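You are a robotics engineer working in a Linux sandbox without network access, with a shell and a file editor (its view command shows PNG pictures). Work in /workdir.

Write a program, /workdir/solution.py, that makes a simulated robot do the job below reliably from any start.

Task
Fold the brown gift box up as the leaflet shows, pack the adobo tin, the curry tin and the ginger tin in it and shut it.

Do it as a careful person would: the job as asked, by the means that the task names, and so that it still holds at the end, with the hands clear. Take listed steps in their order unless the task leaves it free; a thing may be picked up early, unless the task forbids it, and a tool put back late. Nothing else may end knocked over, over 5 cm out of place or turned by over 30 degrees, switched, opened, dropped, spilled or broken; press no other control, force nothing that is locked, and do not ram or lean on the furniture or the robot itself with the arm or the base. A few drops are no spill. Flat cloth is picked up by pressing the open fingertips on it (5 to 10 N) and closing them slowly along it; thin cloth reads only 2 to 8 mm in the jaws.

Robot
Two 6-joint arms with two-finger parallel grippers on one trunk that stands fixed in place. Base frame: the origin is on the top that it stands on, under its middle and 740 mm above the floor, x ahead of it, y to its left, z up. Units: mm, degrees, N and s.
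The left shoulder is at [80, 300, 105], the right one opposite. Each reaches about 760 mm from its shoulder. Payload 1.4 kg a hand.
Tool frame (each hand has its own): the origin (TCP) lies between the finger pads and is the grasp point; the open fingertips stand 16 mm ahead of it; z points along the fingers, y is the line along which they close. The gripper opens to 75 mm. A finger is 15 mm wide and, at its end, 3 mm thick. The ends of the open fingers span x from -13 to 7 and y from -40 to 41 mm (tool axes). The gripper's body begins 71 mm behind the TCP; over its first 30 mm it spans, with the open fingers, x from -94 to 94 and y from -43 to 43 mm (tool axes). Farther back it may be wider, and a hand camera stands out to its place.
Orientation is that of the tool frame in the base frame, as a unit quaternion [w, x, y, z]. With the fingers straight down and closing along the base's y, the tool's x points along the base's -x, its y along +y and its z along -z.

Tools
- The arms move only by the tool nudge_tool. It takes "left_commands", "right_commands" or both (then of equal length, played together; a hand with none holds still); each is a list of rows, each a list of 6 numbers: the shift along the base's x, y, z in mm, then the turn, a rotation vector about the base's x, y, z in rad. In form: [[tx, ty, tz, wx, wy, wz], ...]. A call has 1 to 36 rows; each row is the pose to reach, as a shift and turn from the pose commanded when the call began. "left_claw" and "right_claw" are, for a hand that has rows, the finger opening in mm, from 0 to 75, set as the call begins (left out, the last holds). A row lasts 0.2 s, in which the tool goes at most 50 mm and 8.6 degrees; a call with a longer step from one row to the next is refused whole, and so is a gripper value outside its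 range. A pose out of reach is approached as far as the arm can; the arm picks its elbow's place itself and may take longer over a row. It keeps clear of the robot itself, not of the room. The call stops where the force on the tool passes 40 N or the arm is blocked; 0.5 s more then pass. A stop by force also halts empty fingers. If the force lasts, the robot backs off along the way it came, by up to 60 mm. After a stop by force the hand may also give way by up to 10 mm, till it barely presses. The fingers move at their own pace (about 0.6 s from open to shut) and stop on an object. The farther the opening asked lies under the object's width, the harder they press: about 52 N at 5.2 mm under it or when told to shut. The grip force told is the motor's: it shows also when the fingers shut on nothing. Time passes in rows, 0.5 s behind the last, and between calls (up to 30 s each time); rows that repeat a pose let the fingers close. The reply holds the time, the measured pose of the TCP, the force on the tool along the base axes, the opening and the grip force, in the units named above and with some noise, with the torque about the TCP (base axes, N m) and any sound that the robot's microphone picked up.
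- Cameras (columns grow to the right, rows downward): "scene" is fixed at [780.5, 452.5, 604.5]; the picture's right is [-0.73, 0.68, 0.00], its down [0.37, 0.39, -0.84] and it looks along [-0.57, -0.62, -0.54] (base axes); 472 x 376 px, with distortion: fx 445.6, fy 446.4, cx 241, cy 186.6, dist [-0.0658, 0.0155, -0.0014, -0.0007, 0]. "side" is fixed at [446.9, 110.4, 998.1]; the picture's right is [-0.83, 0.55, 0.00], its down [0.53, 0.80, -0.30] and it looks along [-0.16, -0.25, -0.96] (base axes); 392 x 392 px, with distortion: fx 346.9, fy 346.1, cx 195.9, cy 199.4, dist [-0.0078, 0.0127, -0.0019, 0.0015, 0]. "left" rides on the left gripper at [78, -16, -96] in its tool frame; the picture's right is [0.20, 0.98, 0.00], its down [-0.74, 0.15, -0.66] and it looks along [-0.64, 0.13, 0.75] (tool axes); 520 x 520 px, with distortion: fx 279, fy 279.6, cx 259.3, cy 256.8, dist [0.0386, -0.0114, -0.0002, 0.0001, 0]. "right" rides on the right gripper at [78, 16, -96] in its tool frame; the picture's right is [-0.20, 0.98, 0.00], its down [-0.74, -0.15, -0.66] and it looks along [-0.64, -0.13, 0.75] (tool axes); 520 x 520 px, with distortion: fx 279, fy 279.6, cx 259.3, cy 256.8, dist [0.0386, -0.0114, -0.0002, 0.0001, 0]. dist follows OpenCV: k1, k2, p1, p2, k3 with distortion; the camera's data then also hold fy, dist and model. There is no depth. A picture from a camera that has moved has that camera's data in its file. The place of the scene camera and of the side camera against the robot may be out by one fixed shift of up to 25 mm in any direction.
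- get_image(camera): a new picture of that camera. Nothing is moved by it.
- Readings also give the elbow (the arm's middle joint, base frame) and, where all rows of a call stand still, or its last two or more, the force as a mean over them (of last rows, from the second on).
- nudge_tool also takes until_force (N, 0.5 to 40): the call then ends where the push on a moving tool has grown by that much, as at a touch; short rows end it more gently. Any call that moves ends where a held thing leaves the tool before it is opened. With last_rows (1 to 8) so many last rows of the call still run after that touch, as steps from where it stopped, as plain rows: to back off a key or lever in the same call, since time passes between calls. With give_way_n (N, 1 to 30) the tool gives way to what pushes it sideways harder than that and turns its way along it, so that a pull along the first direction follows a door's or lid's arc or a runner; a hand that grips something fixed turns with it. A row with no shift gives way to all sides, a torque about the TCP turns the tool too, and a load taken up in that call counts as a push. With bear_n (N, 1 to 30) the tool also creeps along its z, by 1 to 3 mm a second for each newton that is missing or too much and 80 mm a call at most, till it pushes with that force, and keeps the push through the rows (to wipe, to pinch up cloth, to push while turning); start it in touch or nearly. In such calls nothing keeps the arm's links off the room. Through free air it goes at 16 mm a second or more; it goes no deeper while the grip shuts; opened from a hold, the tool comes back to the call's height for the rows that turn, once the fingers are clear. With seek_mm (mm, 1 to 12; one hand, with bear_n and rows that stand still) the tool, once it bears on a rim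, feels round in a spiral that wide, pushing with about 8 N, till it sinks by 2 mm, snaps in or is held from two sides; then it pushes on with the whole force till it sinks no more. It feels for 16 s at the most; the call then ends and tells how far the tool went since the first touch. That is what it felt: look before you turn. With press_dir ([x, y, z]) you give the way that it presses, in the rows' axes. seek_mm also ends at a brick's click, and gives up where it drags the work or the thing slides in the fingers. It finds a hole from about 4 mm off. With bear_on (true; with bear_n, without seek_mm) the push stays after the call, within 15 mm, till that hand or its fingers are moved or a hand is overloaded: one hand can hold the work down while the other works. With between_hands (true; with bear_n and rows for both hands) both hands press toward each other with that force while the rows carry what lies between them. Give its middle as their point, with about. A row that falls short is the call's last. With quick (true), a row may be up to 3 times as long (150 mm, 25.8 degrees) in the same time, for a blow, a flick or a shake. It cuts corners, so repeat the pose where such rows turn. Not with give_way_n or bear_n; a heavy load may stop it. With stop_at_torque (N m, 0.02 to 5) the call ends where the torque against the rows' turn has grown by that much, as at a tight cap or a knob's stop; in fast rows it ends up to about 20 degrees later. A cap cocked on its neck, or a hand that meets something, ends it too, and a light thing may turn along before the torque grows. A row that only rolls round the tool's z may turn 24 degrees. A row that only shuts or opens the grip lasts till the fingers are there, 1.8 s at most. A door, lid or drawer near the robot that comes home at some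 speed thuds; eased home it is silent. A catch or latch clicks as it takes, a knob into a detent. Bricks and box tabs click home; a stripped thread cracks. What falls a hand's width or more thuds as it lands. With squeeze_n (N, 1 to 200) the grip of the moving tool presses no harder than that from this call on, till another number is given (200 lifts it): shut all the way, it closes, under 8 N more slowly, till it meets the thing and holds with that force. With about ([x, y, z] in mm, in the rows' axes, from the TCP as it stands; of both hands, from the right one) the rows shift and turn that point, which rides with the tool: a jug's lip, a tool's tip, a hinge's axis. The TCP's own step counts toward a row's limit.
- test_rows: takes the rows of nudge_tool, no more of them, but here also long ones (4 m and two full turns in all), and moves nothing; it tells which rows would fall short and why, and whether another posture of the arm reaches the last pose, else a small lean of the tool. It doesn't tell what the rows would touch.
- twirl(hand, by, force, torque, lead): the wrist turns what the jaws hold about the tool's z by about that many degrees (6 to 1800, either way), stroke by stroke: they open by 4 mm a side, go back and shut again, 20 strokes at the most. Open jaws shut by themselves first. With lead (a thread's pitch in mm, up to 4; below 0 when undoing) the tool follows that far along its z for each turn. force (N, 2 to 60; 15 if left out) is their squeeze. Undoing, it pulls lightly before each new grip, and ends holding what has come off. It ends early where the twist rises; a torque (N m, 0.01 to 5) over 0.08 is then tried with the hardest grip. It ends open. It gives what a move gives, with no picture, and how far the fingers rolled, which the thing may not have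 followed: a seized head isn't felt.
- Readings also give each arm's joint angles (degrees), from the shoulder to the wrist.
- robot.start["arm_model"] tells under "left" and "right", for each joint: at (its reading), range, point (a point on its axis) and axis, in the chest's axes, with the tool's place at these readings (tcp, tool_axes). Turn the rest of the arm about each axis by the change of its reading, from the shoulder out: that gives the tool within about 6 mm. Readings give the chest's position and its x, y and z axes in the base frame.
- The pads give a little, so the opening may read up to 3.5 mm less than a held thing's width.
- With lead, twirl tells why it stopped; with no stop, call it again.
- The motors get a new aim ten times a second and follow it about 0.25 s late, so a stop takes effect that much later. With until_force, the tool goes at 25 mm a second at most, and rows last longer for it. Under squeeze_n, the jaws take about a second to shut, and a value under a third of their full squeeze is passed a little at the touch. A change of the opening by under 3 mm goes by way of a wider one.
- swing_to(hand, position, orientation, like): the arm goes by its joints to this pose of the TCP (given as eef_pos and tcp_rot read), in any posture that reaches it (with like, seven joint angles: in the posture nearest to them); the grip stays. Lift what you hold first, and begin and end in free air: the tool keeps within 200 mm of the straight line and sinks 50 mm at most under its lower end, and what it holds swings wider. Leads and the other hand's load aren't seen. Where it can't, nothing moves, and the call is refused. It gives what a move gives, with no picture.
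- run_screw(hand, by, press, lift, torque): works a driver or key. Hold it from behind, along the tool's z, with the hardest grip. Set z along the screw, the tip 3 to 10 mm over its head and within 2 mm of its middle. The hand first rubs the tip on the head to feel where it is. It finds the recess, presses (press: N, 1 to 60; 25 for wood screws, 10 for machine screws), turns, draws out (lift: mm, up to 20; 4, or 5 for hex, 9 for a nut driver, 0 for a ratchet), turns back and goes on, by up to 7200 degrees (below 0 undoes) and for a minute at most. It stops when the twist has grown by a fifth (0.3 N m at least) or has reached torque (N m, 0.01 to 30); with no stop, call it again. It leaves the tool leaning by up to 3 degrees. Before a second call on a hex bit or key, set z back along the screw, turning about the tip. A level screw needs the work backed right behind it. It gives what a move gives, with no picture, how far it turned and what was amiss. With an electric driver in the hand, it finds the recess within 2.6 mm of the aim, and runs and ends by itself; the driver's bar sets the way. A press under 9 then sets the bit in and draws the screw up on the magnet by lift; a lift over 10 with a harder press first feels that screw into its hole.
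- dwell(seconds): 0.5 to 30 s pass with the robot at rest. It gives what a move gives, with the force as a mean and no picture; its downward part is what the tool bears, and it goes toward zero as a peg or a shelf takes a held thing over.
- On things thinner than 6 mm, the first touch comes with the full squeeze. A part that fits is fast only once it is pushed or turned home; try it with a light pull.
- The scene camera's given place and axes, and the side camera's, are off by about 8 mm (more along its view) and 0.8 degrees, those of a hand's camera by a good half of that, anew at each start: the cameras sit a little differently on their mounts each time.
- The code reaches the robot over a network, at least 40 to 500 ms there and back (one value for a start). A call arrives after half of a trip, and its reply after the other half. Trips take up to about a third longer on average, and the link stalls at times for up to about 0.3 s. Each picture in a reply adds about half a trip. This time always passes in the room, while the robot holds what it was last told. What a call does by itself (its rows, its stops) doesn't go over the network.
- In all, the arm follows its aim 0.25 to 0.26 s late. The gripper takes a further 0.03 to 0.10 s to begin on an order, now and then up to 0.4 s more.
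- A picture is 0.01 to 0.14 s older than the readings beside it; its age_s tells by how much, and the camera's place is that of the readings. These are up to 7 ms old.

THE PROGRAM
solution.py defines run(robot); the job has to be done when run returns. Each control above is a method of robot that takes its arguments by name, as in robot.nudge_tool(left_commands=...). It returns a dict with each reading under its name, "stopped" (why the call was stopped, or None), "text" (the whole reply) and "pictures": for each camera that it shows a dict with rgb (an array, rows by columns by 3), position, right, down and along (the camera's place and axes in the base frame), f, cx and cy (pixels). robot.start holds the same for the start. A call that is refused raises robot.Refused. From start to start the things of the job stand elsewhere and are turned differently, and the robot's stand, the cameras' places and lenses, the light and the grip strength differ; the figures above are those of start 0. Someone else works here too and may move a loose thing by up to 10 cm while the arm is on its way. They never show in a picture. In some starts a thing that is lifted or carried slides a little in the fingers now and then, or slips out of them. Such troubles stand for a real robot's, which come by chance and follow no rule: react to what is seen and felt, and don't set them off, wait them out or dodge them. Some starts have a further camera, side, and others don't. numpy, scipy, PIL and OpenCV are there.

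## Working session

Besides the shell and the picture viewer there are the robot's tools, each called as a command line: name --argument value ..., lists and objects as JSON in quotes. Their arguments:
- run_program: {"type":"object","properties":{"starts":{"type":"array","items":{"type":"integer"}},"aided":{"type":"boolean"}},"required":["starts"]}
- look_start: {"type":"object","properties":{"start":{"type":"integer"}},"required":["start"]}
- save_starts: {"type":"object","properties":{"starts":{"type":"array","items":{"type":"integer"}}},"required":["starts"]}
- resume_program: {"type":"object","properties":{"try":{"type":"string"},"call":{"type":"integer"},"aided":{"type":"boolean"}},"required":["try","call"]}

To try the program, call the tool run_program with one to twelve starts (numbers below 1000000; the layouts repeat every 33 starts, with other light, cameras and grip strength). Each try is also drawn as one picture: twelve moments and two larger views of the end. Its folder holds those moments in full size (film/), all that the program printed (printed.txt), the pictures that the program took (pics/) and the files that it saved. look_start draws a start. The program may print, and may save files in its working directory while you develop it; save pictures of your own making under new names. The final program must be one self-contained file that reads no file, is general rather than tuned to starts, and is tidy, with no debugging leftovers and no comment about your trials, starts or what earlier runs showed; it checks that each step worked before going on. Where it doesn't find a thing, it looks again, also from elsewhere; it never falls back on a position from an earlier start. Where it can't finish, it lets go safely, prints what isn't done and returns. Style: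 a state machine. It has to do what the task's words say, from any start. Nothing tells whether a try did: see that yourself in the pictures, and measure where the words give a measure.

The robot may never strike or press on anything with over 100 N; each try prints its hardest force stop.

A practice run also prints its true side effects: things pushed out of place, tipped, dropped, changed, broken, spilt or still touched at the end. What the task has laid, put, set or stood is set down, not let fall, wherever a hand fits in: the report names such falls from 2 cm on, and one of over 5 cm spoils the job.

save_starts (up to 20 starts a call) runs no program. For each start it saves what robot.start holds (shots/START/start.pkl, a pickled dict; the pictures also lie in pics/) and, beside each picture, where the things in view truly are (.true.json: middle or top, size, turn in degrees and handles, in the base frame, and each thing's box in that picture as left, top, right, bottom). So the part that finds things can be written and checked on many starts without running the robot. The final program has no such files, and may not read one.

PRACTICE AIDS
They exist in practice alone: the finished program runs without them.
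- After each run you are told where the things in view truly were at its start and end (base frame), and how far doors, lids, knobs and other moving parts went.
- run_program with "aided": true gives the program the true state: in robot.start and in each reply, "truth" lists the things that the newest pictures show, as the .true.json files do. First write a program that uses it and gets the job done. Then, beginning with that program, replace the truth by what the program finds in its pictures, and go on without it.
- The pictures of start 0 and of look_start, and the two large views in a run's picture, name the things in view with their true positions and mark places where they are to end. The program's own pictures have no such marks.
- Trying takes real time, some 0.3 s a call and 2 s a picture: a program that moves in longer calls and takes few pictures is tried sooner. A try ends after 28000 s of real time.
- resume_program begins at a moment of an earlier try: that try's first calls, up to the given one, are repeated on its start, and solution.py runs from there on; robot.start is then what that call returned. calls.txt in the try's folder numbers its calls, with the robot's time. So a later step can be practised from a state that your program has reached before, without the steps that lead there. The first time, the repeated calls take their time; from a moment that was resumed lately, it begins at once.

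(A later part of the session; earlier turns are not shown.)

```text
truly, parts that move: brown gift box left front ear turns from 90 (shut) to 0 (open) degrees: -0 at the start, -0 to 147.9 on the way, 89.5 at the end; brown gift box front wall turns from 90 (shut) to 0 (open) degrees: 0 at the start, -3.9 to 95.2 on the way, 84.5 at the end; brown gift box left outer wall turns from 90 (shut) to 0 (open) degrees: 0 at the start, -0.1 to 90.4 on the way, 89.5 at the end; brown gift box left wall top turns from 90 (shut) to 0 (open) degrees: 0 at the start, 0 to 99.1 on the way, 88.9 at the end; brown gift box left inner wall turns from 90 (shut) to 0 (open) degrees: 0 at the start, 0 to 111.3 on the way, 90.5 at the end; brown gift box right front ear turns from 90 (shut) to 0 (open) degrees: -0 at the start, -0 to 151.1 on the way, 89.5 at the end; brown gift box left back ear turns from 90 (shut) to 0 (open) degrees: 0 at the start, -28.3 to 161 on the way, 89.5 at the end; brown gift box back wall turns from 90 (shut) to 0 (open) degrees: -0 at the start, -0.7 to 148.1 on the way, 86.9 at the end
drag_to_edge: the blank does not slide to the table's edge
fold_ears: the crease 'right front ear' stands at only 1 degrees

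start 127: the program ran to its end; ended at 1035 s after 427 calls; force stops 0; side effects: none; picture: runs/104_start127/film.png
truly, at the start (base frame, mm): brown gift box middle [230.0, 190.0, 2.0], turned 123.0 degrees; adobo tin middle [67.0, 594.0, 17.0], turned -76.0 degrees; brown gift box inside top [227.0, 188.0, 3.0], turned 123.0 degrees; curry tin middle [148.0, 627.0, 17.0], turned -67.0 degrees; ginger tin middle [230.0, 661.0, 17.0], turned -58.0 degrees; brown gift box front wall middle [311.0, 242.0, 2.0], turned to 0.0 degrees (shut 90.0, open 0.0); brown gift box left front ear middle [380.0, 133.0, 2.0], turned to -0.0 degrees (shut 90.0, open 0.0); brown gift box right front ear middle [241.0, 350.0, 2.0], turned to -0.0 degrees (shut 90.0, open 0.0); brown gift box left outer wall middle [303.0, 75.0, 2.0], turned to 0.0 degrees (shut 90.0, open 0.0); brown gift box right outer wall middle [157.0, 305.0, 2.0], turned to 0.0 degrees (shut 90.0, open 0.0); brown gift box left wall top middle [323.0, 45.0, 2.0], turned to 0.0 degrees (shut 90.0, open 0.0); brown gift box right wall top middle [137.0, 335.0, 2.0], turned to 0.0 degrees (shut 90.0, open 0.0); brown gift box left inner wall middle [342.0, 16.0, 2.0], turned to 0.0 degrees (shut 90.0, open 0.0); brown gift box right inner wall middle [118.0, 365.0, 2.0], turned to 0.0 degrees (shut 90.0, open 0.0); brown gift box back wall middle [149.0, 138.0, 2.0], turned to -0.0 degrees (shut 90.0, open 0.0); brown gift box left back ear middle [219.0, 30.0, 2.0], turned to 0.0 degrees (shut 90.0, open 0.0)
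truly, at the end (base frame, mm): ginger tin middle [310.0, 177.0, 12.0], turned 149.0 degrees; white tin board middle [148.0, 628.0, 4.0], turned -67.0 degrees; brown gift box left wall top middle [313.0, 223.0, 67.0], turned to 90.2 degrees (shut 90.0, open 0.0); brown gift box left outer wall middle [312.0, 226.0, 34.0], turned to 89.6 degrees (shut 90.0, open 0.0); brown gift box left front ear middle [275.0, 220.0, 35.0], turned to 89.5 degrees (shut 90.0, open 0.0); brown gift box left inner wall middle [313.0, 219.0, 35.0], turned to 89.2 degrees (shut 90.0, open 0.0); brown gift box left lid wing middle [316.0, 216.0, 40.0], turned to 89.1 degrees (shut 90.0, open 0.0); brown gift box lid middle [324.0, 124.0, 64.0], turned to 92.9 degrees (shut 90.0, open 0.0); brown gift box tuck flap middle [261.0, 118.0, 33.0], turned to 86.3 degrees (shut 90.0, open 0.0); brown gift box front wall middle [255.0, 118.0, 34.0], turned to 84.6 degrees (shut 90.0, open 0.0); brown gift box back wall middle [386.0, 129.0, 34.0], turned to 89.2 degrees (shut 90.0, open 0.0); brown gift box right wall top middle [330.0, 23.0, 67.0], turned to 89.3 degrees (shut 90.0, open 0.0); brown gift box right front ear middle [292.0, 20.0, 35.0], turned to 89.5 degrees (shut 90.0, open 0.0); brown gift box right outer wall middle [330.0, 20.0, 34.0], turned to 89.6 degrees (shut 90.0, open 0.0); brown gift box right inner wall middle [330.0, 27.0, 35.0], turned to 90.0 degrees (shut 90.0, open 0.0)
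truly, parts that move: brown gift box front wall turns from 90 (shut) to 0 (open) degrees: 0 at the start, -2.7 to 93 on the way, 84.6 at the end; brown gift box left front ear turns from 90 (shut) to 0 (open) degrees: -0 at the start, -0 to 151.8 on the way, 89.5 at the end; brown gift box right front ear turns from 90 (shut) to 0 (open) degrees: -0 at the start, -0 to 155.2 on the way, 89.5 at the end; brown gift box left outer wall turns from 90 (shut) to 0 (open) degrees: 0 at the start, -0.3 to 90.5 on the way, 89.6 at the end; brown gift box right outer wall turns from 90 (shut) to 0 (open) degrees: 0 at the start, 0 to 90.4 on the way, 89.6 at the end; brown gift box left wall top turns from 90 (shut) to 0 (open) degrees: 0 at the start, -0.1 to 94 on the way, 90.2 at the end; brown gift box right wall top turns from 90 (shut) to 0 (open) degrees: 0 at the start, 0 to 98.5 on the way, 89.3 at the end; brown gift box left inner wall turns from 90 (shut) to 0 (open) degrees: 0 at the start, 0 to 111.2 on the way, 89.2 at the end

start 128: the program ran to its end; ended at 1341 s after 501 calls; force stops 0; side effects: none; picture: runs/104_start128/film.png
truly, at the start (base frame, mm): brown gift box middle [244.0, 182.0, 2.0], turned 64.0 degrees; adobo tin middle [124.0, 584.0, 17.0], turned -61.0 degrees; brown gift box inside top [240.0, 184.0, 3.0], turned 64.0 degrees; curry tin middle [193.0, 639.0, 17.0], turned -52.0 degrees; ginger tin middle [263.0, 693.0, 17.0], turned -43.0 degrees; brown gift box right front ear middle [385.0, 256.0, 2.0], turned to -0.0 degrees (shut 90.0, open 0.0); brown gift box right wall top middle [318.0, 337.0, 2.0], turned to 0.0 degrees (shut 90.0, open 0.0); brown gift box right outer wall middle [303.0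, 304.0, 2.0], turned to 0.0 degrees (shut 90.0, open 0.0); brown gift box right inner wall middle [334.0, 369.0, 2.0], turned to 0.0 degrees (shut 90.0, open 0.0); brown gift box front wall middle [331.0, 140.0, 2.0], turned to 0.0 degrees (shut 90.0, open 0.0); brown gift box right back ear middle [214.0, 339.0, 2.0], turned to 0.0 degrees (shut 90.0, open 0.0); brown gift box back wall middle [157.0, 224.0, 2.0], turned to -0.0 degrees (shut 90.0, open 0.0); brown gift box right lid wing middle [121.0, 370.0, 2.0], turned to 0.0 degrees (shut 90.0, open 0.0); brown gift box left front ear middle [274.0, 25.0, 2.0], turned to -0.0 degrees (shut 90.0, open 0.0); brown gift box left outer wall middle [185.0, 59.0, 2.0], turned to 0.0 degrees (shut 90.0, open 0.0); brown gift box lid middle [71.0, 265.0, 2.0], turned to 0.0 degrees (shut 90.0, open 0.0)
truly, at the end (base frame, mm): brown gift box middle [358.0, 105.0, 2.0], turned -82.0 degrees; white tin board middle [194.0, 639.0, 4.0], turned -52.0 degrees; brown gift box left wall top middle [344.0, 204.0, 67.0], turned to 90.5 degrees (shut 90.0, open 0.0); brown gift box left outer wall middle [343.0, 207.0, 34.0], turned to 89.6 degrees (shut 90.0, open 0.0); brown gift box left front ear middle [306.0, 198.0, 35.0], turned to 89.5 degrees (shut 90.0, open 0.0); brown gift box left inner wall middle [344.0, 200.0, 34.0], turned to 88.9 degrees (shut 90.0, open 0.0); brown gift box left lid wing middle [348.0, 197.0, 40.0], turned to 89.1 degrees (shut 90.0, open 0.0); brown gift box right front ear middle [335.0, 0.0, 35.0], turned to 89.5 degrees (shut 90.0, open 0.0); brown gift box right wall top middle [373.0, 6.0, 67.0], turned to 89.9 degrees (shut 90.0, open 0.0); brown gift box right outer wall middle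 [373.0, 3.0, 34.0], turned to 89.6 degrees (shut 90.0, open 0.0); brown gift box right inner wall middle [372.0, 10.0, 35.0], turned to 89.5 degrees (shut 90.0, open 0.0); brown gift box lid middle [362.0, 105.0, 64.0], turned to 93.7 degrees (shut 90.0, open 0.0); brown gift box tuck flap middle [299.0, 96.0, 33.0], turned to 85.5 degrees (shut 90.0, open 0.0); brown gift box front wall middle [292.0, 95.0, 34.0], turned to 84.6 degrees (shut 90.0, open 0.0); brown gift box back wall middle [422.0, 114.0, 34.0], turned to 88.5 degrees (shut 90.0, open 0.0)
truly, parts that move: brown gift box right front ear turns from 90 (shut) to 0 (open) degrees: -0 at the start, -0 to 152.8 on the way, 89.5 at the end; brown gift box right wall top turns from 90 (shut) to 0 (open) degrees: 0 at the start, 0 to 98.1 on the way, 89.9 at the end; brown gift box right outer wall turns from 90 (shut) to 0 (open) degrees: 0 at the start, -0.4 to 90.4 on the way, 89.6 at the end; brown gift box right inner wall turns from 90 (shut) to 0 (open) degrees: 0 at the start, 0 to 111.7 on the way, 89.5 at the end; brown gift box front wall turns from 90 (shut) to 0 (open) degrees: 0 at the start, -3.6 to 94.2 on the way, 84.6 at the end; brown gift box right back ear turns from 90 (shut) to 0 (open) degrees: 0 at the start, -27.8 to 157.4 on the way, 89.6 at the end; brown gift box back wall turns from 90 (shut) to 0 (open) degrees: -0 at the start, -0.7 to 147.9 on the way, 88.5 at the end; brown gift box right lid wing turns from 90 (shut) to 0 (open) degrees: 0 at the start, 0 to 96.9 on the way, 89.1 at the end
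tuck: the crease 'flap' stands at only 52 degrees
tuck: the crease 'flap' stands at only 61 degrees

start 129: the program ran to its end; ended at 1077 s after 431 calls; force stops 0; side effects: none; picture: runs/104_start129/film.png
truly, at the start (base frame, mm): brown gift box middle [260.0, -222.0, 2.0], turned 112.0 degrees; adobo tin middle [300.0, 56.0, 17.0], turned 56.0 degrees; brown gift box inside top [256.0, -224.0, 3.0], turned 112.0 degrees; curry tin middle [220.0, 94.0, 17.0], turned 65.0 degrees; ginger tin middle [141.0, 132.0, 17.0], turned 74.0 degrees; brown gift box left front ear middle [396.0, -306.0, 2.0], turned to -0.0 degrees (shut 90.0, open 0.0); brown gift box left outer wall middle [311.0, -348.0, 2.0], turned to 0.0 degrees (shut 90.0, open 0.0); brown gift box left wall top middle [324.0, -382.0, 2.0], turned to 0.0 degrees (shut 90.0, open 0.0); brown gift box front wall middle [349.0, -186.0, 2.0], turned to 0.0 degrees (shut 90.0, open 0.0); brown gift box left inner wall middle [337.0, -414.0, 2.0], turned to 0.0 degrees (shut 90.0, open 0.0); brown gift box left back ear middle [220.0, -377.0, 2.0], turned to 0.0 degrees (shut 90.0, open 0.0); brown gift box back wall middle [170.0, -258.0, 2.0], turned to -0.0 degrees (shut 90.0, open 0.0); brown gift box right front ear middle [301.0, -67.0, 2.0], turned to -0.0 degrees (shut 90.0, open 0.0); white tin board middle [220.0, 94.0, 4.0], turned 65.0 degrees; brown gift box right outer wall middle [209.0, -96.0, 2.0], turned to 0.0 degrees (shut 90.0, open 0.0); brown gift box left lid wing middle [125.0, -402.0, 2.0], turned to 0.0 degrees (shut 90.0, open 0.0)
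truly, at the end (base frame, mm): brown gift box middle [323.0, -134.0, 2.0], turned -95.0 degrees; brown gift box right wall top middle [315.0, -233.0, 66.0], turned to 92.0 degrees (shut 90.0, open 0.0); brown gift box right outer wall middle [314.0, -237.0, 34.0], turned to 89.6 degrees (shut 90.0, open 0.0); brown gift box right front ear middle [277.0, -230.0, 35.0], turned to 89.5 degrees (shut 90.0, open 0.0); brown gift box right inner wall middle [315.0, -230.0, 34.0], turned to 87.4 degrees (shut 90.0, open 0.0); brown gift box right lid wing middle [319.0, -226.0, 40.0], turned to 89.1 degrees (shut 90.0, open 0.0); white tin board middle [223.0, 95.0, 4.0], turned 63.0 degrees; brown gift box lid middle [327.0, -134.0, 64.0], turned to 94.3 degrees (shut 90.0, open 0.0); brown gift box front wall middle [257.0, -128.0, 34.0], turned to 84.8 degrees (shut 90.0, open 0.0); brown gift box back wall middle [388.0, -139.0, 34.0], turned to 87.8 degrees (shut 90.0, open 0.0); brown gift box left wall top middle [332.0, -34.0, 67.0], turned to 89.6 degrees (shut 90.0, open 0.0); brown gift box left front ear middle [294.0, -30.0, 35.0], turned to 89.5 degrees (shut 90.0, open 0.0); brown gift box left outer wall middle [333.0, -30.0, 34.0], turned to 89.5 degrees (shut 90.0, open 0.0); brown gift box left inner wall middle [332.0, -37.0, 35.0], turned to 89.8 degrees (shut 90.0, open 0.0)
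truly, parts that move: brown gift box left front ear turns from 90 (shut) to 0 (open) degrees: -0 at the start, -0 to 156.9 on the way, 89.5 at the end; brown gift box left outer wall turns from 90 (shut) to 0 (open) degrees: 0 at the start, 0 to 90.4 on the way, 89.5 at the end; brown gift box left wall top turns from 90 (shut) to 0 (open) degrees: 0 at the start, 0 to 98.5 on the way, 89.6 at the end; brown gift box front wall turns from 90 (shut) to 0 (open) degrees: 0 at the start, -4.1 to 94.9 on the way, 84.8 at the end; brown gift box left inner wall turns from 90 (shut) to 0 (open) degrees: 0 at the start, 0 to 110.6 on the way, 89.8 at the end; brown gift box left back ear turns from 90 (shut) to 0 (open) degrees: 0 at the start, -36.4 to 156.5 on the way, 89.6 at the end; brown gift box back wall turns from 90 (shut) to 0 (open) degrees: -0 at the start, -0.8 to 92.1 on the way, 87.8 at the end; brown gift box right front ear turns from 90 (shut) to 0 (open) degrees: -0 at the start, -0 to 155 on the way, 89.5 at the end

start 130: the program ran to its end; ended at 974 s after 439 calls; force stops 1, the hardest at 40 N; side effects: none; picture: runs/104_start130/film.png
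truly, at the start (base frame, mm): brown gift box middle [242.0, 239.0, 2.0], turned 79.0 degrees; adobo tin middle [69.0, 613.0, 17.0], turned -92.0 degrees; brown gift box inside top [238.0, 239.0, 3.0], turned 79.0 degrees; curry tin middle [156.0, 624.0, 17.0], turned -83.0 degrees; ginger tin middle [244.0, 635.0, 17.0], turned -74.0 degrees; brown gift box right front ear middle [360.0, 347.0, 2.0], turned to -0.0 degrees (shut 90.0, open 0.0); brown gift box front wall middle [337.0, 220.0, 2.0], turned to 0.0 degrees (shut 90.0, open 0.0); brown gift box right outer wall middle [268.0, 372.0, 2.0], turned to 0.0 degrees (shut 90.0, open 0.0); brown gift box right wall top middle [275.0, 407.0, 2.0], turned to 0.0 degrees (shut 90.0, open 0.0); brown gift box right inner wall middle [281.0, 442.0, 2.0], turned to 0.0 degrees (shut 90.0, open 0.0); brown gift box left front ear middle [311.0, 94.0, 2.0], turned to -0.0 degrees (shut 90.0, open 0.0); brown gift box right back ear middle [173.0, 383.0, 2.0], turned to 0.0 degrees (shut 90.0, open 0.0); brown gift box back wall middle [147.0, 257.0, 2.0], turned to -0.0 degrees (shut 90.0, open 0.0); brown gift box left outer wall middle [217.0, 105.0, 2.0], turned to 0.0 degrees (shut 90.0, open 0.0); brown gift box left wall top middle [210.0, 70.0, 2.0], turned to 0.0 degrees (shut 90.0, open 0.0); brown gift box left back ear middle [124.0, 130.0, 2.0], turned to 0.0 degrees (shut 90.0, open 0.0)
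truly, at the end (base frame, mm): brown gift box middle [348.0, 103.0, 2.0], turned -89.0 degrees; white tin board middle [158.0, 624.0, 4.0], turned -83.0 degrees; brown gift box left wall top middle [346.0, 203.0, 67.0], turned to 90.7 degrees (shut 90.0, open 0.0); brown gift box left front ear middle [308.0, 202.0, 35.0], turned to 89.5 degrees (shut 90.0, open 0.0); brown gift box left outer wall middle [346.0, 206.0, 34.0], turned to 89.5 degrees (shut 90.0, open 0.0); brown gift box left inner wall middle [346.0, 199.0, 34.0], turned to 88.7 degrees (shut 90.0, open 0.0); brown gift box left lid wing middle [350.0, 195.0, 40.0], turned to 89.1 degrees (shut 90.0, open 0.0); brown gift box right wall top middle [350.0, 3.0, 67.0], turned to 90.4 degrees (shut 90.0, open 0.0); brown gift box right front ear middle [312.0, 2.0, 35.0], turned to 89.5 degrees (shut 90.0, open 0.0); brown gift box right outer wall middle [350.0, -1.0, 34.0], turned to 89.5 degrees (shut 90.0, open 0.0); brown gift box right inner wall middle [350.0, 6.0, 34.0], turned to 89.0 degrees (shut 90.0, open 0.0); brown gift box lid middle [352.0, 103.0, 64.0], turned to 94.7 degrees (shut 90.0, open 0.0); brown gift box front wall middle [281.0, 101.0, 34.0], turned to 84.7 degrees (shut 90.0, open 0.0); brown gift box tuck flap middle [289.0, 102.0, 33.0], turned to 84.4 degrees (shut 90.0, open 0.0); brown gift box back wall middle [413.0, 104.0, 34.0], turned to 87.4 degrees (shut 90.0, open 0.0)
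truly, parts that move: brown gift box right front ear turns from 90 (shut) to 0 (open) degrees: -0 at the start, -0 to 155.7 on the way, 89.5 at the end; brown gift box front wall turns from 90 (shut) to 0 (open) degrees: 0 at the start, -3.7 to 94.5 on the way, 84.7 at the end; brown gift box right outer wall turns from 90 (shut) to 0 (open) degrees: 0 at the start, -0.3 to 90.4 on the way, 89.5 at the end; brown gift box right wall top turns from 90 (shut) to 0 (open) degrees: 0 at the start, -0.1 to 98.2 on the way, 90.4 at the end; brown gift box right inner wall turns from 90 (shut) to 0 (open) degrees: 0 at the start, -0.1 to 111.7 on the way, 89 at the end; brown gift box left front ear turns from 90 (shut) to 0 (open) degrees: -0 at the start, -0 to 155.8 on the way, 89.5 at the end; brown gift box right back ear turns from 90 (shut) to 0 (open) degrees: 0 at the start, -38.9 to 156.1 on the way, 89.6 at the end; brown gift box back wall turns from 90 (shut) to 0 (open) degrees: -0 at the start, -0.8 to 95 on the way, 87.4 at the end
turn_round: stopped in row 3 (left hand): the force on the tool passed its limit at 40 N (the readings are from after the stop); the commanded pose is now the measured one

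start 131: the program ran to its end; ended at 1053 s after 443 calls; force stops 0; side effects: none; picture: runs/104_start131/film.png
truly, at the start (base frame, mm): brown gift box middle [248.0, 128.0, 2.0], turned 73.0 degrees; adobo tin middle [366.0, 592.0, 17.0], turned 51.0 degrees; brown gift box inside top [244.0, 130.0, 3.0], turned 73.0 degrees; curry tin middle [289.0, 635.0, 17.0], turned 60.0 degrees; ginger tin middle [213.0, 679.0, 17.0], turned 69.0 degrees; brown gift box right front ear middle [376.0, 224.0, 2.0], turned to -0.0 degrees (shut 90.0, open 0.0); brown gift box right inner wall middle [308.0, 327.0, 2.0], turned to 0.0 degrees (shut 90.0, open 0.0); brown gift box right wall top middle [298.0, 293.0, 2.0], turned to 0.0 degrees (shut 90.0, open 0.0); brown gift box right outer wall middle [287.0, 259.0, 2.0], turned to 0.0 degrees (shut 90.0, open 0.0); brown gift box front wall middle [340.0, 100.0, 2.0], turned to 0.0 degrees (shut 90.0, open 0.0); brown gift box right back ear middle [194.0, 279.0, 2.0], turned to 0.0 degrees (shut 90.0, open 0.0); brown gift box back wall middle [155.0, 156.0, 2.0], turned to -0.0 degrees (shut 90.0, open 0.0); brown gift box left front ear middle [302.0, -22.0, 2.0], turned to -0.0 degrees (shut 90.0, open 0.0); brown gift box right lid wing middle [97.0, 296.0, 2.0], turned to 0.0 degrees (shut 90.0, open 0.0); brown gift box left inner wall middle [188.0, -70.0, 2.0], turned to 0.0 degrees (shut 90.0, open 0.0); brown gift box left wall top middle [198.0, -36.0, 2.0], turned to 0.0 degrees (shut 90.0, open 0.0)
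truly, at the end (base frame, mm): brown gift box middle [376.0, 105.0, 2.0], turned -91.0 degrees; white tin board middle [289.0, 636.0, 4.0], turned 60.0 degrees; brown gift box left wall top middle [379.0, 205.0, 67.0], turned to 90.1 degrees (shut 90.0, open 0.0); brown gift box left front ear middle [340.0, 206.0, 35.0], turned to 89.5 degrees (shut 90.0, open 0.0); brown gift box left outer wall middle [379.0, 208.0, 34.0], turned to 89.6 degrees (shut 90.0, open 0.0); brown gift box left inner wall middle [378.0, 201.0, 35.0], turned to 89.3 degrees (shut 90.0, open 0.0); brown gift box right wall top middle [374.0, 4.0, 67.0], turned to 90.2 degrees (shut 90.0, open 0.0); brown gift box right front ear middle [336.0, 5.0, 35.0], turned to 89.5 degrees (shut 90.0, open 0.0); brown gift box right outer wall middle [374.0, 1.0, 34.0], turned to 89.6 degrees (shut 90.0, open 0.0); brown gift box right inner wall middle [374.0, 8.0, 35.0], turned to 89.2 degrees (shut 90.0, open 0.0); brown gift box front wall middle [309.0, 106.0, 34.0], turned to 84.6 degrees (shut 90.0, open 0.0); brown gift box tuck flap middle [315.0, 106.0, 33.0], turned to 87.1 degrees (shut 90.0, open 0.0); brown gift box lid middle [378.0, 105.0, 64.0], turned to 92.3 degrees (shut 90.0, open 0.0); brown gift box back wall middle [440.0, 103.0, 34.0], turned to 89.9 degrees (shut 90.0, open 0.0)
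truly, parts that move: brown gift box right front ear turns from 90 (shut) to 0 (open) degrees: -0 at the start, -0 to 151.6 on the way, 89.5 at the end; brown gift box right inner wall turns from 90 (shut) to 0 (open) degrees: 0 at the start, 0 to 111.3 on the way, 89.2 at the end; brown gift box right wall top turns from 90 (shut) to 0 (open) degrees: 0 at the start, -0.1 to 98.3 on the way, 90.2 at the end; brown gift box right outer wall turns from 90 (shut) to 0 (open) degrees: 0 at the start, -2.5 to 90.4 on the way, 89.6 at the end; brown gift box front wall turns from 90 (shut) to 0 (open) degrees: 0 at the start, -4 to 94.8 on the way, 84.6 at the end; brown gift box right back ear turns from 90 (shut) to 0 (open) degrees: 0 at the start, -29.4 to 156.7 on the way, 89.6 at the end; brown gift box back wall turns from 90 (shut) to 0 (open) degrees: -0 at the start, -0.7 to 92.1 on the way, 89.9 at the end; brown gift box left front ear turns from 90 (shut) to 0 (open) degrees: -0 at the start, -0 to 152.6 on the way, 89.5 at the end
fetch_tin: stopped in row 5 (left hand): the held thing left the tool; the commanded pose is now the measured one

start 132: the program ran to its end; ended at 1045 s after 439 calls; force stops 0; side effects: none; picture: runs/104_start132/film.png
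truly, at the start (base frame, mm): brown gift box middle [286.0, -243.0, 2.0], turned 59.0 degrees; adobo tin middle [342.0, 112.0, 17.0], turned 40.0 degrees; brown gift box inside top [282.0, -241.0, 3.0], turned 59.0 degrees; curry tin middle [276.0, 170.0, 17.0], turned 49.0 degrees; ginger tin middle [209.0, 227.0, 17.0], turned 58.0 degrees; brown gift box front wall middle [368.0, -292.0, 2.0], turned to 0.0 degrees (shut 90.0, open 0.0); brown gift box right front ear middle [433.0, -181.0, 2.0], turned to -0.0 degrees (shut 90.0, open 0.0); brown gift box left front ear middle [301.0, -402.0, 2.0], turned to -0.0 degrees (shut 90.0, open 0.0); white tin board middle [276.0, 170.0, 4.0], turned 49.0 degrees; brown gift box right outer wall middle [355.0, -126.0, 2.0], turned to 0.0 degrees (shut 90.0, open 0.0); brown gift box left outer wall middle [216.0, -359.0, 2.0], turned to 0.0 degrees (shut 90.0, open 0.0); brown gift box right wall top middle [374.0, -95.0, 2.0], turned to 0.0 degrees (shut 90.0, open 0.0); brown gift box back wall middle [203.0, -193.0, 2.0], turned to -0.0 degrees (shut 90.0, open 0.0); brown gift box left wall top middle [197.0, -390.0, 2.0], turned to 0.0 degrees (shut 90.0, open 0.0); brown gift box right inner wall middle [392.0, -65.0, 2.0], turned to 0.0 degrees (shut 90.0, open 0.0); brown gift box right back ear middle [270.0, -83.0, 2.0], turned to 0.0 degrees (shut 90.0, open 0.0)
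truly, at the end (base frame, mm): brown gift box middle [358.0, -128.0, 2.0], turned -93.0 degrees; white tin board middle [284.0, 177.0, 4.0], turned 53.0 degrees; brown gift box right wall top middle [353.0, -228.0, 67.0], turned to 90.9 degrees (shut 90.0, open 0.0); brown gift box right front ear middle [315.0, -226.0, 35.0], turned to 89.5 degrees (shut 90.0, open 0.0); brown gift box right outer wall middle [353.0, -231.0, 34.0], turned to 89.6 degrees (shut 90.0, open 0.0); brown gift box right inner wall middle [354.0, -224.0, 34.0], turned to 88.5 degrees (shut 90.0, open 0.0); brown gift box right lid wing middle [356.0, -220.0, 40.0], turned to 89.1 degrees (shut 90.0, open 0.0); brown gift box lid middle [360.0, -128.0, 64.0], turned to 92.6 degrees (shut 90.0, open 0.0); brown gift box tuck flap middle [297.0, -125.0, 33.0], turned to 86.7 degrees (shut 90.0, open 0.0); brown gift box front wall middle [291.0, -125.0, 34.0], turned to 84.7 degrees (shut 90.0, open 0.0); brown gift box back wall middle [422.0, -131.0, 34.0], turned to 89.5 degrees (shut 90.0, open 0.0); brown gift box left wall top middle [362.0, -28.0, 67.0], turned to 89.1 degrees (shut 90.0, open 0.0); brown gift box left front ear middle [324.0, -26.0, 35.0], turned to 89.5 degrees (shut 90.0, open 0.0); brown gift box left outer wall middle [362.0, -24.0, 34.0], turned to 89.6 degrees (shut 90.0, open 0.0); brown gift box left inner wall middle [362.0, -32.0, 35.0], turned to 90.3 degrees (shut 90.0, open 0.0); brown gift box left lid wing middle [364.0, -36.0, 40.0], turned to 89.1 degrees (shut 90.0, open 0.0)
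truly, parts that move: brown gift box front wall turns from 90 (shut) to 0 (open) degrees: 0 at the start, -2.6 to 93.4 on the way, 84.7 at the end; brown gift box right front ear turns from 90 (shut) to 0 (open) degrees: -0 at the start, -0 to 149.1 on the way, 89.5 at the end; brown gift box left front ear turns from 90 (shut) to 0 (open) degrees: -0 at the start, -0 to 153.8 on the way, 89.5 at the end; brown gift box right outer wall turns from 90 (shut) to 0 (open) degrees: 0 at the start, -0.9 to 90.5 on the way, 89.6 at the end; brown gift box left outer wall turns from 90 (shut) to 0 (open) degrees: 0 at the start, -0.9 to 90.4 on the way, 89.6 at the end; brown gift box right wall top turns from 90 (shut) to 0 (open) degrees: 0 at the start, -0.1 to 94.3 on the way, 90.9 at the end; brown gift box back wall turns from 90 (shut) to 0 (open) degrees: -0 at the start, -0.1 to 92.1 on the way, 89.5 at the end; brown gift box left wall top turns from 90 (shut) to 0 (open) degrees: 0 at the start, -0.1 to 98 on the way, 89.1 at the end

start 133: the program ran to its end; ended at 978 s after 432 calls; force stops 0; side effects: none; picture: runs/104_start133/film.png
truly, at the start (base frame, mm): brown gift box middle [246.0, -264.0, 2.0], turned 110.0 degrees; adobo tin middle [297.0, 170.0, 17.0], turned 121.0 degrees; brown gift box inside top [242.0, -265.0, 3.0], turned 110.0 degrees; curry tin middle [229.0, 114.0, 17.0], turned 130.0 degrees; ginger tin middle [161.0, 58.0, 17.0], turned 139.0 degrees; brown gift box left front ear middle [380.0, -352.0, 2.0], turned to -0.0 degrees (shut 90.0, open 0.0); brown gift box front wall middle [336.0, -231.0, 2.0], turned to 0.0 degrees (shut 90.0, open 0.0); brown gift box left outer wall middle [293.0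, -392.0, 2.0], turned to 0.0 degrees (shut 90.0, open 0.0); brown gift box left wall top middle [305.0, -425.0, 2.0], turned to 0.0 degrees (shut 90.0, open 0.0); brown gift box left inner wall middle [317.0, -459.0, 2.0], turned to 0.0 degrees (shut 90.0, open 0.0); brown gift box right front ear middle [291.0, -110.0, 2.0], turned to -0.0 degrees (shut 90.0, open 0.0); brown gift box left back ear middle [201.0, -417.0, 2.0], turned to 0.0 degrees (shut 90.0, open 0.0); white tin board middle [229.0, 114.0, 4.0], turned 130.0 degrees; brown gift box back wall middle [155.0, -297.0, 2.0], turned to -0.0 degrees (shut 90.0, open 0.0); brown gift box right outer wall middle [200.0, -136.0, 2.0], turned to 0.0 degrees (shut 90.0, open 0.0); brown gift box right wall top middle [187.0, -102.0, 2.0], turned to 0.0 degrees (shut 90.0, open 0.0)
truly, at the end (base frame, mm): brown gift box middle [362.0, -128.0, 2.0], turned -94.0 degrees; brown gift box right wall top middle [356.0, -228.0, 67.0], turned to 90.5 degrees (shut 90.0, open 0.0); brown gift box right front ear middle [318.0, -226.0, 35.0], turned to 89.5 degrees (shut 90.0, open 0.0); brown gift box right outer wall middle [356.0, -232.0, 34.0], turned to 89.6 degrees (shut 90.0, open 0.0); white tin board middle [227.0, 115.0, 4.0], turned 130.0 degrees; brown gift box right inner wall middle [356.0, -224.0, 34.0], turned to 88.8 degrees (shut 90.0, open 0.0); brown gift box right lid wing middle [359.0, -221.0, 40.0], turned to 89.1 degrees (shut 90.0, open 0.0); brown gift box lid middle [365.0, -128.0, 64.0], turned to 93.4 degrees (shut 90.0, open 0.0); brown gift box tuck flap middle [302.0, -124.0, 33.0], turned to 85.8 degrees (shut 90.0, open 0.0); brown gift box front wall middle [295.0, -124.0,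 34.0], turned to 84.7 degrees (shut 90.0, open 0.0); brown gift box back wall middle [427.0, -132.0, 34.0], turned to 88.7 degrees (shut 90.0, open 0.0); brown gift box left front ear middle [330.0, -26.0, 35.0], turned to 89.5 degrees (shut 90.0, open 0.0); brown gift box left wall top middle [368.0, -28.0, 67.0], turned to 90.5 degrees (shut 90.0, open 0.0); brown gift box left outer wall middle [369.0, -25.0, 34.0], turned to 89.6 degrees (shut 90.0, open 0.0); brown gift box left inner wall middle [368.0, -32.0, 34.0], turned to 88.9 degrees (shut 90.0, open 0.0)
truly, parts that move: brown gift box left front ear turns from 90 (shut) to 0 (open) degrees: -0 at the start, -0 to 154 on the way, 89.5 at the end; brown gift box front wall turns from 90 (shut) to 0 (open) degrees: 0 at the start, -4.6 to 94.8 on the way, 84.7 at the end; brown gift box left outer wall turns from 90 (shut) to 0 (open) degrees: 0 at the start, -0.1 to 90.4 on the way, 89.6 at the end; brown gift box left wall top turns from 90 (shut) to 0 (open) degrees: 0 at the start, 0 to 99 on the way, 90.5 at the end; brown gift box left inner wall turns from 90 (shut) to 0 (open) degrees: 0 at the start, 0 to 111.9 on the way, 88.9 at the end; brown gift box right front ear turns from 90 (shut) to 0 (open) degrees: -0 at the start, -0 to 151.5 on the way, 89.5 at the end; brown gift box left back ear turns from 90 (shut) to 0 (open) degrees: 0 at the start, -30.3 to 157.6 on the way, 89.6 at the end; brown gift box back wall turns from 90 (shut) to 0 (open) degrees: -0 at the start, -1.3 to 92.1 on the way, 88.7 at the end
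```

```bash
cd /workdir && cat tmp/fp.py; python3 tmp/fin.py 104 124,361,118 125,409,-74 126,437,-106 127,321,123 128,358,105 129,323,-134 130,348,103 131,376,105 132,358,-128 133,362,-128 && cp tmp/a.png tmp/r104.png; for s in 124 125 126 127 128 129 130 131 132 133; do echo "== $s"; cat runs/104_start$s/printed.txt | cut -c1-220 | head -20; done; echo; echo == 116; cat runs/103_start116/printed.txt | cut -c1-220; ls runs/103_start116/pics/*.png | tail -60 | xargs -n1 basename | tr '\n' ' '
```

```text
"""fp.py run start x y from to [cams]: crops of the pictures of an unaided try"""
exec(open('dev/load.py').read())
import json,glob
run,s,x,y,a,b=map(int,sys.argv[1:7]); cams=tuple(c+'.png' for c in (sys.argv[7:] or ['side','left','right'])); d=rdir(run,s); c=np.array([x,y,10.]); ims=[];labs=[]
for f in sorted(glob.glob(d+'/pics/*.png'),key=lambda f:int(os.path.basename(f).split('_')[0])):
    n=int(os.path.basename(f).split('_')[0])
    if not(a<=n<=b and f.endswith(cams)): continue
    p=json.load(open(f[:-4]+'.json')); p['rgb']=cv2.imread(f)[...,::-1].copy(); im=p['rgb'][...,::-1]
    if f.endswith(('side.png','scene.png')):
        v=View('side',p,None,TRUNK); px=v.project(c); r=int(170*p['f']/v.depths(c))
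        im=np.pad(im,((400,400),(400,400),(0,0)))[int(px[1])+400-r:int(px[1])+400+r,int(px[0])+400-r:int(px[0])+400+r]
    ims.append(np.clip(255*(cv2.resize(im,(300,300),interpolation=cv2.INTER_CUBIC)/255.)**0.7,0,255).astype(np.uint8)); labs.append(os.path.basename(f)[:-4])
sheet(ims,6,250,labs)
== 124
== 125
turn_round: stopped in row 4 (right hand): the force on the tool passed its limit at 40 N (the readings are from after the stop); the commanded pose is now the measured one
== 126
drag_to_edge: the blank does not slide to the table's edge
fold_ears: the crease 'right front ear' stands at only 1 degrees
== 127
== 128
tuck: the crease 'flap' stands at only 52 degrees
tuck: the crease 'flap' stands at only 61 degrees
== 129
== 130
turn_round: stopped in row 3 (left hand): the force on the tool passed its limit at 40 N (the readings are from after the stop); the commanded pose is now the measured one
== 131
fetch_tin: stopped in row 5 (left hand): the held thing left the tool; the commanded pose is now the measured one
== 132
== 133

== 116
drag_to_edge: stopped in row 7 (right hand): the force on the tool passed its limit at 40 N (the readings are from after the stop); the commanded pose is now the measured one
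stow_tin: stopped in row 25 (left hand): the held thing left the tool; the commanded pose is now the measured one
crease_lid: stopped in row 16 (left hand): the held thing left the tool; the commanded pose is now the measured one
388_side.png 389_scene.png 391_left.png 394_right.png 397_left.png 399_left.png 401_left.png 407_side.png 408_scene.png 413_left.png 415_side.png 416_scene.png 418_left.png 420_left.png 422_left.png 427_side.png 428_scene.png 433_left.png 435_side.png 436_scene.png 437_side.png 438_scene.png 440_left.png 442_right.png 444_side.png 445_scene.png 446_left.png 448_side.png 449_scene.png 450_right.png 461_side.png 462_scene.png 464_left.png 477_side.png 478_scene.png 480_right.png 483_left.png 485_side.png 486_scene.png 487_left.png 497_side.png 498_scene.png 500_left.png 502_right.png 504_side.png 505_scene.png 506_right.png 511_left.png 522_side.png 523_scene.png 526_side.png 527_scene.png 529_left.png 531_side.png 532_scene.png 533_left.png 538_side.png 539_scene.png 541_left.png 543_right.png 
```

View /workdir/tmp/r104.png

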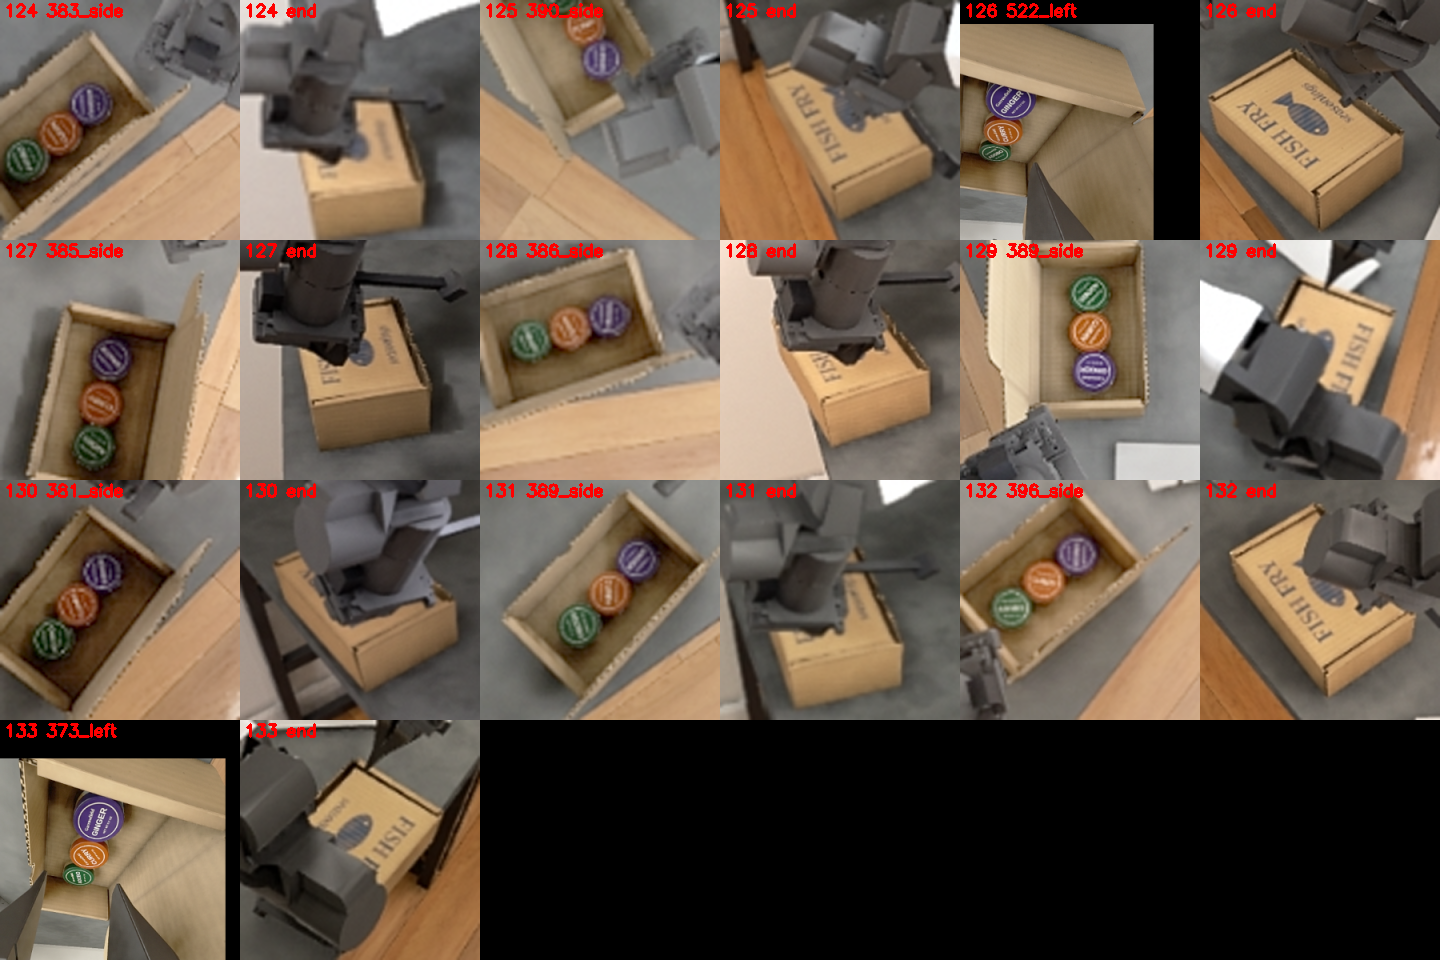

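```bash
cd /workdir && python3 tmp/fp.py 103 116 389 -104 400 490 side left right && cp tmp/a.png tmp/s116.png; python3 tmp/fp.py 104 125 409 -74 365 400 side left right && cp tmp/a.png tmp/s125.png
```

```text
(no output)
```

View /workdir/tmp/s116.png

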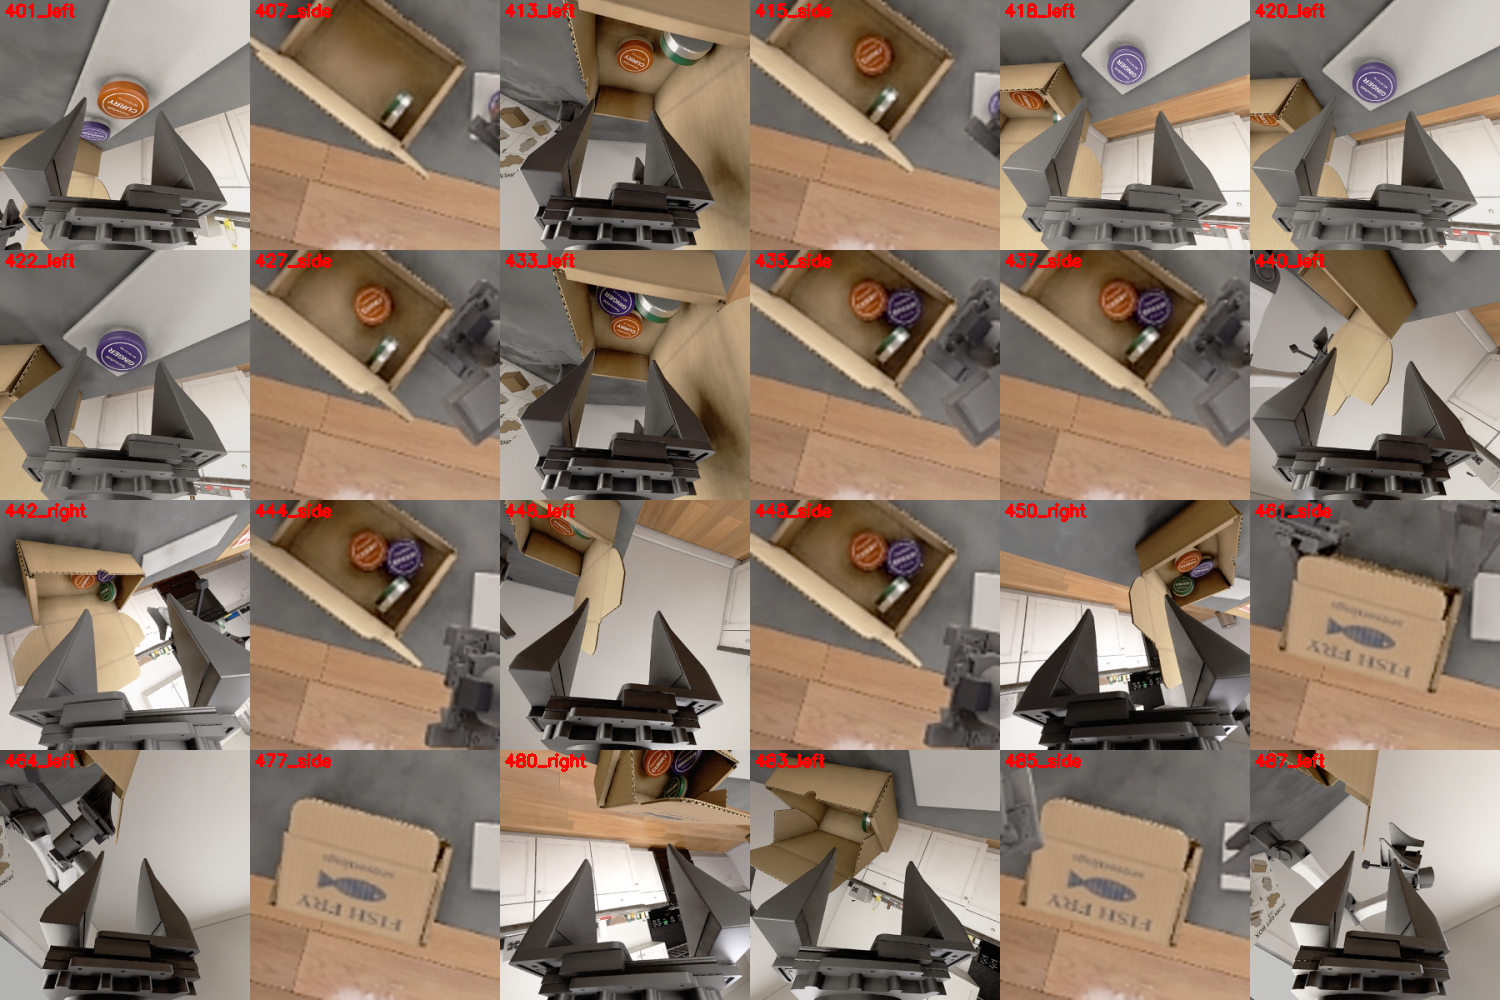

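View /workdir/tmp/s125.png

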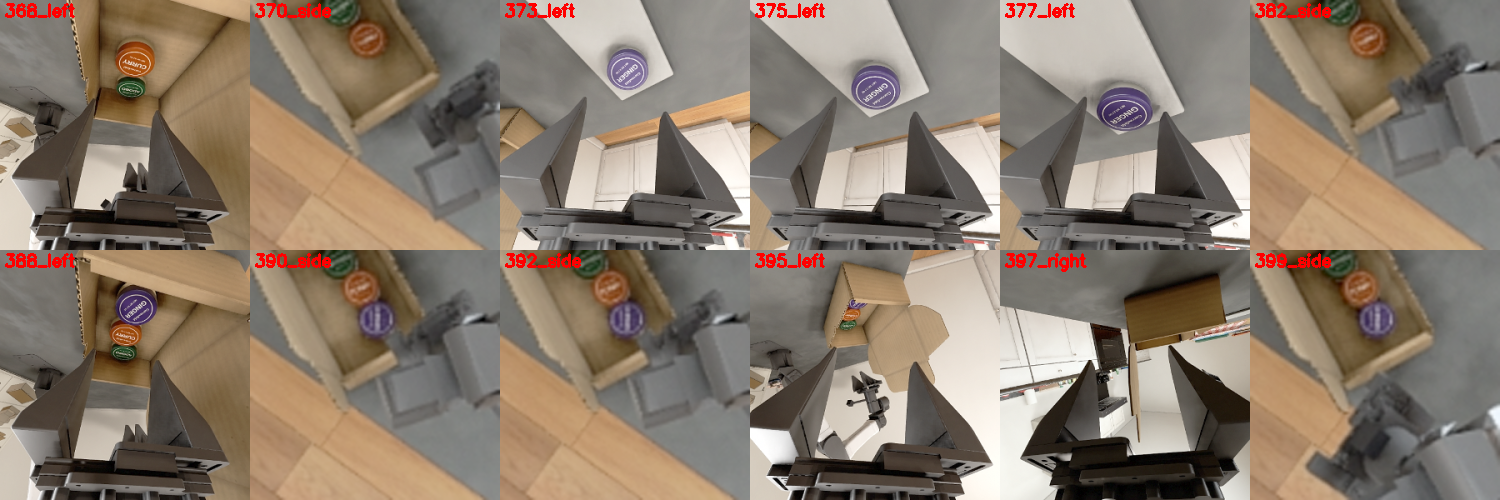

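```bash
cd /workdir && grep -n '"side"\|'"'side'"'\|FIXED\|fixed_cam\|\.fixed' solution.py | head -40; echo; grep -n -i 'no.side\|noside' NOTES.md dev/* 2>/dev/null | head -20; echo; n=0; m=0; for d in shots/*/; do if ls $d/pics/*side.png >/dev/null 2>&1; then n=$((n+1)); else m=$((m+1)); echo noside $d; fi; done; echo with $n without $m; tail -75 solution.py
```

```text
285:FIXED = np.array([*((0, 0, z, 22) for z in range(100, 700, 32)), (0, 0, 10, 52), (0, 0, 50, 52),
287:TRUNK = Balls(FIXED[:, :3], FIXED[:, 3])
604:             "scene": [16] * 3 + [0.9] * 3, "side": [16] * 3 + [0.9] * 3,
1109:        rooms = [self.fixed_clearance(whole), (moving.centres[..., 2] - moving.radii).min(-1), self.box.gap_to(moving),
1457:        self.fixed = [camera for camera in ("side", "scene") if camera in self.views]
1532:        views = [self.body.picture(camera) for camera in self.fixed]
1664:                rooms += [2.5 * room, planner.fixed_clearance(self.body.balls(hand, joints, 40)) + 8]
1810:            for choice in ([view for view in views if view.camera in self.fixed], views):
1827:            self.album += [self.view_of(hand, spot), *map(self.body.picture, self.fixed)]
1856:        place = self.spot_tin(map(self.body.picture, self.fixed), name, centre, 600)
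1860:        yield self.spot_packed_tin([self.view_of(self.packer, self.world.box().centre), *map(self.body.picture, self.fixed)], name)
1915:        self.look(*self.fixed)
2129:                rooms += [2 * room, trunk_clearance(shape), 2 * planner.fixed_clearance(shape) + 25,

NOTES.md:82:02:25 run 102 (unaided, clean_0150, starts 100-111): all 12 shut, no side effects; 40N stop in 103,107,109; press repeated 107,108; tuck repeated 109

with 53 without 0
                for lid, wing in ((0, 0), (0, 50), (25, 55), (40, 89), (66, 89), (91, 89))]

    def recover(self):
        """After a setback: lets go of the box, looks at all its loose creases and goes on from what they show."""
        if not self.holds_tin():
            self.load = None
        free = [hand for hand in sorted(HANDS, key=lambda hand: hand != self.near) if not (self.load and hand == self.packer)]
        self.let_go(free)
        if self.calibrated:
            fast = tuple(f"{hand} {panel}" for hand in self.built for panel in ("front ear", "back ear", "outer", "inner"))
            views = self.look_over(free, 15, 0.3, self.shapes())
            self.world.track(views, 4, 0.3, self.shapes())
            self.measure_creases(free, views, self.present(*(name for name in NAMES[1:] if not name.endswith(("top", *fast)))))
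        movable = self.world.angle("front") > 18 and self.lid_lean() < 12 and not self.load
        return "fetch_box" if self.cramped and movable else self.next_step()

    def next_hold(self):
        """The grip by which the box is to be held or carried next."""
        if self.built:
            return Need(self.far, aims_of(TAKE_SIDE))
        grip = HOLDING_GRIP if self.creased else (*TURNING_GRIP, self.camera_side)
        return Need(self.near, aims_of(take_wall(self.world.angle("front"), *grip)))

    def fetch_box(self):
        """Slides the box toward where both hands can work on it, by whichever grip can get it farthest."""
        now, grips = self.world.pose, [(SIDE[hand], TAKE_SIDE, 5, 14) for hand in self.built]
        if len(self.built) < 2:
            grips += [(1, take_wall(self.world.angle("front"), u, -0.4 * u, camera), 0.8, 5) for u in (-55, 0, 55) for camera in (1, -1)]
        home = self.mirrored((320, -190, 268) + self.random.normal(size=3) * (15, 20, 4))
        home, _ = self.station((*home[:2], home[2] if self.creased else now[2]), [self.next_hold()], (70, 140, 15))
        poses, plans = now + np.outer([0, 0.35, 0.7, 1], home - now), []
        for hand in HANDS:
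            for side, gesture, *gaps in grips:
                taking = np.min(self.rooms(poses[:1], [Need(hand, aims_of(gesture), side)]))
                rooms = np.min(self.rooms(poses, [Need(hand, gesture[-1].aims, side)]), axis=0)
                plans += [(min(taking, *rooms[:i + 1], 20) + 5 * i, hand, side, gesture, gaps, poses[i]) for i in (1, 2, 3)]
        _, hand, side, gesture, gaps, station = max(plans, key=lambda plan: plan[0])
        self.park(OTHER[hand])
        self.take(hand, gesture, "the box", *gaps, side=side)
        self.carry(hand, station)
        self.seat(hand, 3)
        self.release(hand)
        self.locate(hand, spread=12, creases=self.present("front"))
        return self.next_step()

    def give_up(self):
        """Sets down what is held, takes the hands clear and says what isn't done."""
        undone = {"folding the box up": len(self.built) < 2, **{"packing the " + name: name not in self.packed for name in TINS},
                  "shutting the box": not self.shut}
        print("Not done:", ", ".join(step for step, left in undone.items() if left) or "taking the hands clear")
        with contextlib.suppress(Trouble):
            if self.load:
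                aim = self.body.aim(self.packer)
                self.body.move(self.packer, aim.shifted((12 - aim.tip[2]) * UP), mm=8)
                self.holders.append(self.packer)
        with contextlib.suppress(Trouble):
            self.let_go(HANDS)
        for hand in HANDS:
            with contextlib.suppress(Trouble):
                self.park(hand)
        return None

    def step(self):
        try:
            self.state = getattr(self, self.state)()
        except (Trouble, ValueError, ArithmeticError, IndexError) as trouble:
            print(f"{self.state}: {trouble}")
            self.setbacks, self.cramped = self.setbacks + 1, isinstance(trouble, Cramped)
            self.state = None if self.state == "give_up" else "recover" if self.setbacks < self.PATIENCE else "give_up"


def run(robot):
    job = Job(robot)
    while job.state:
        job.step()
```

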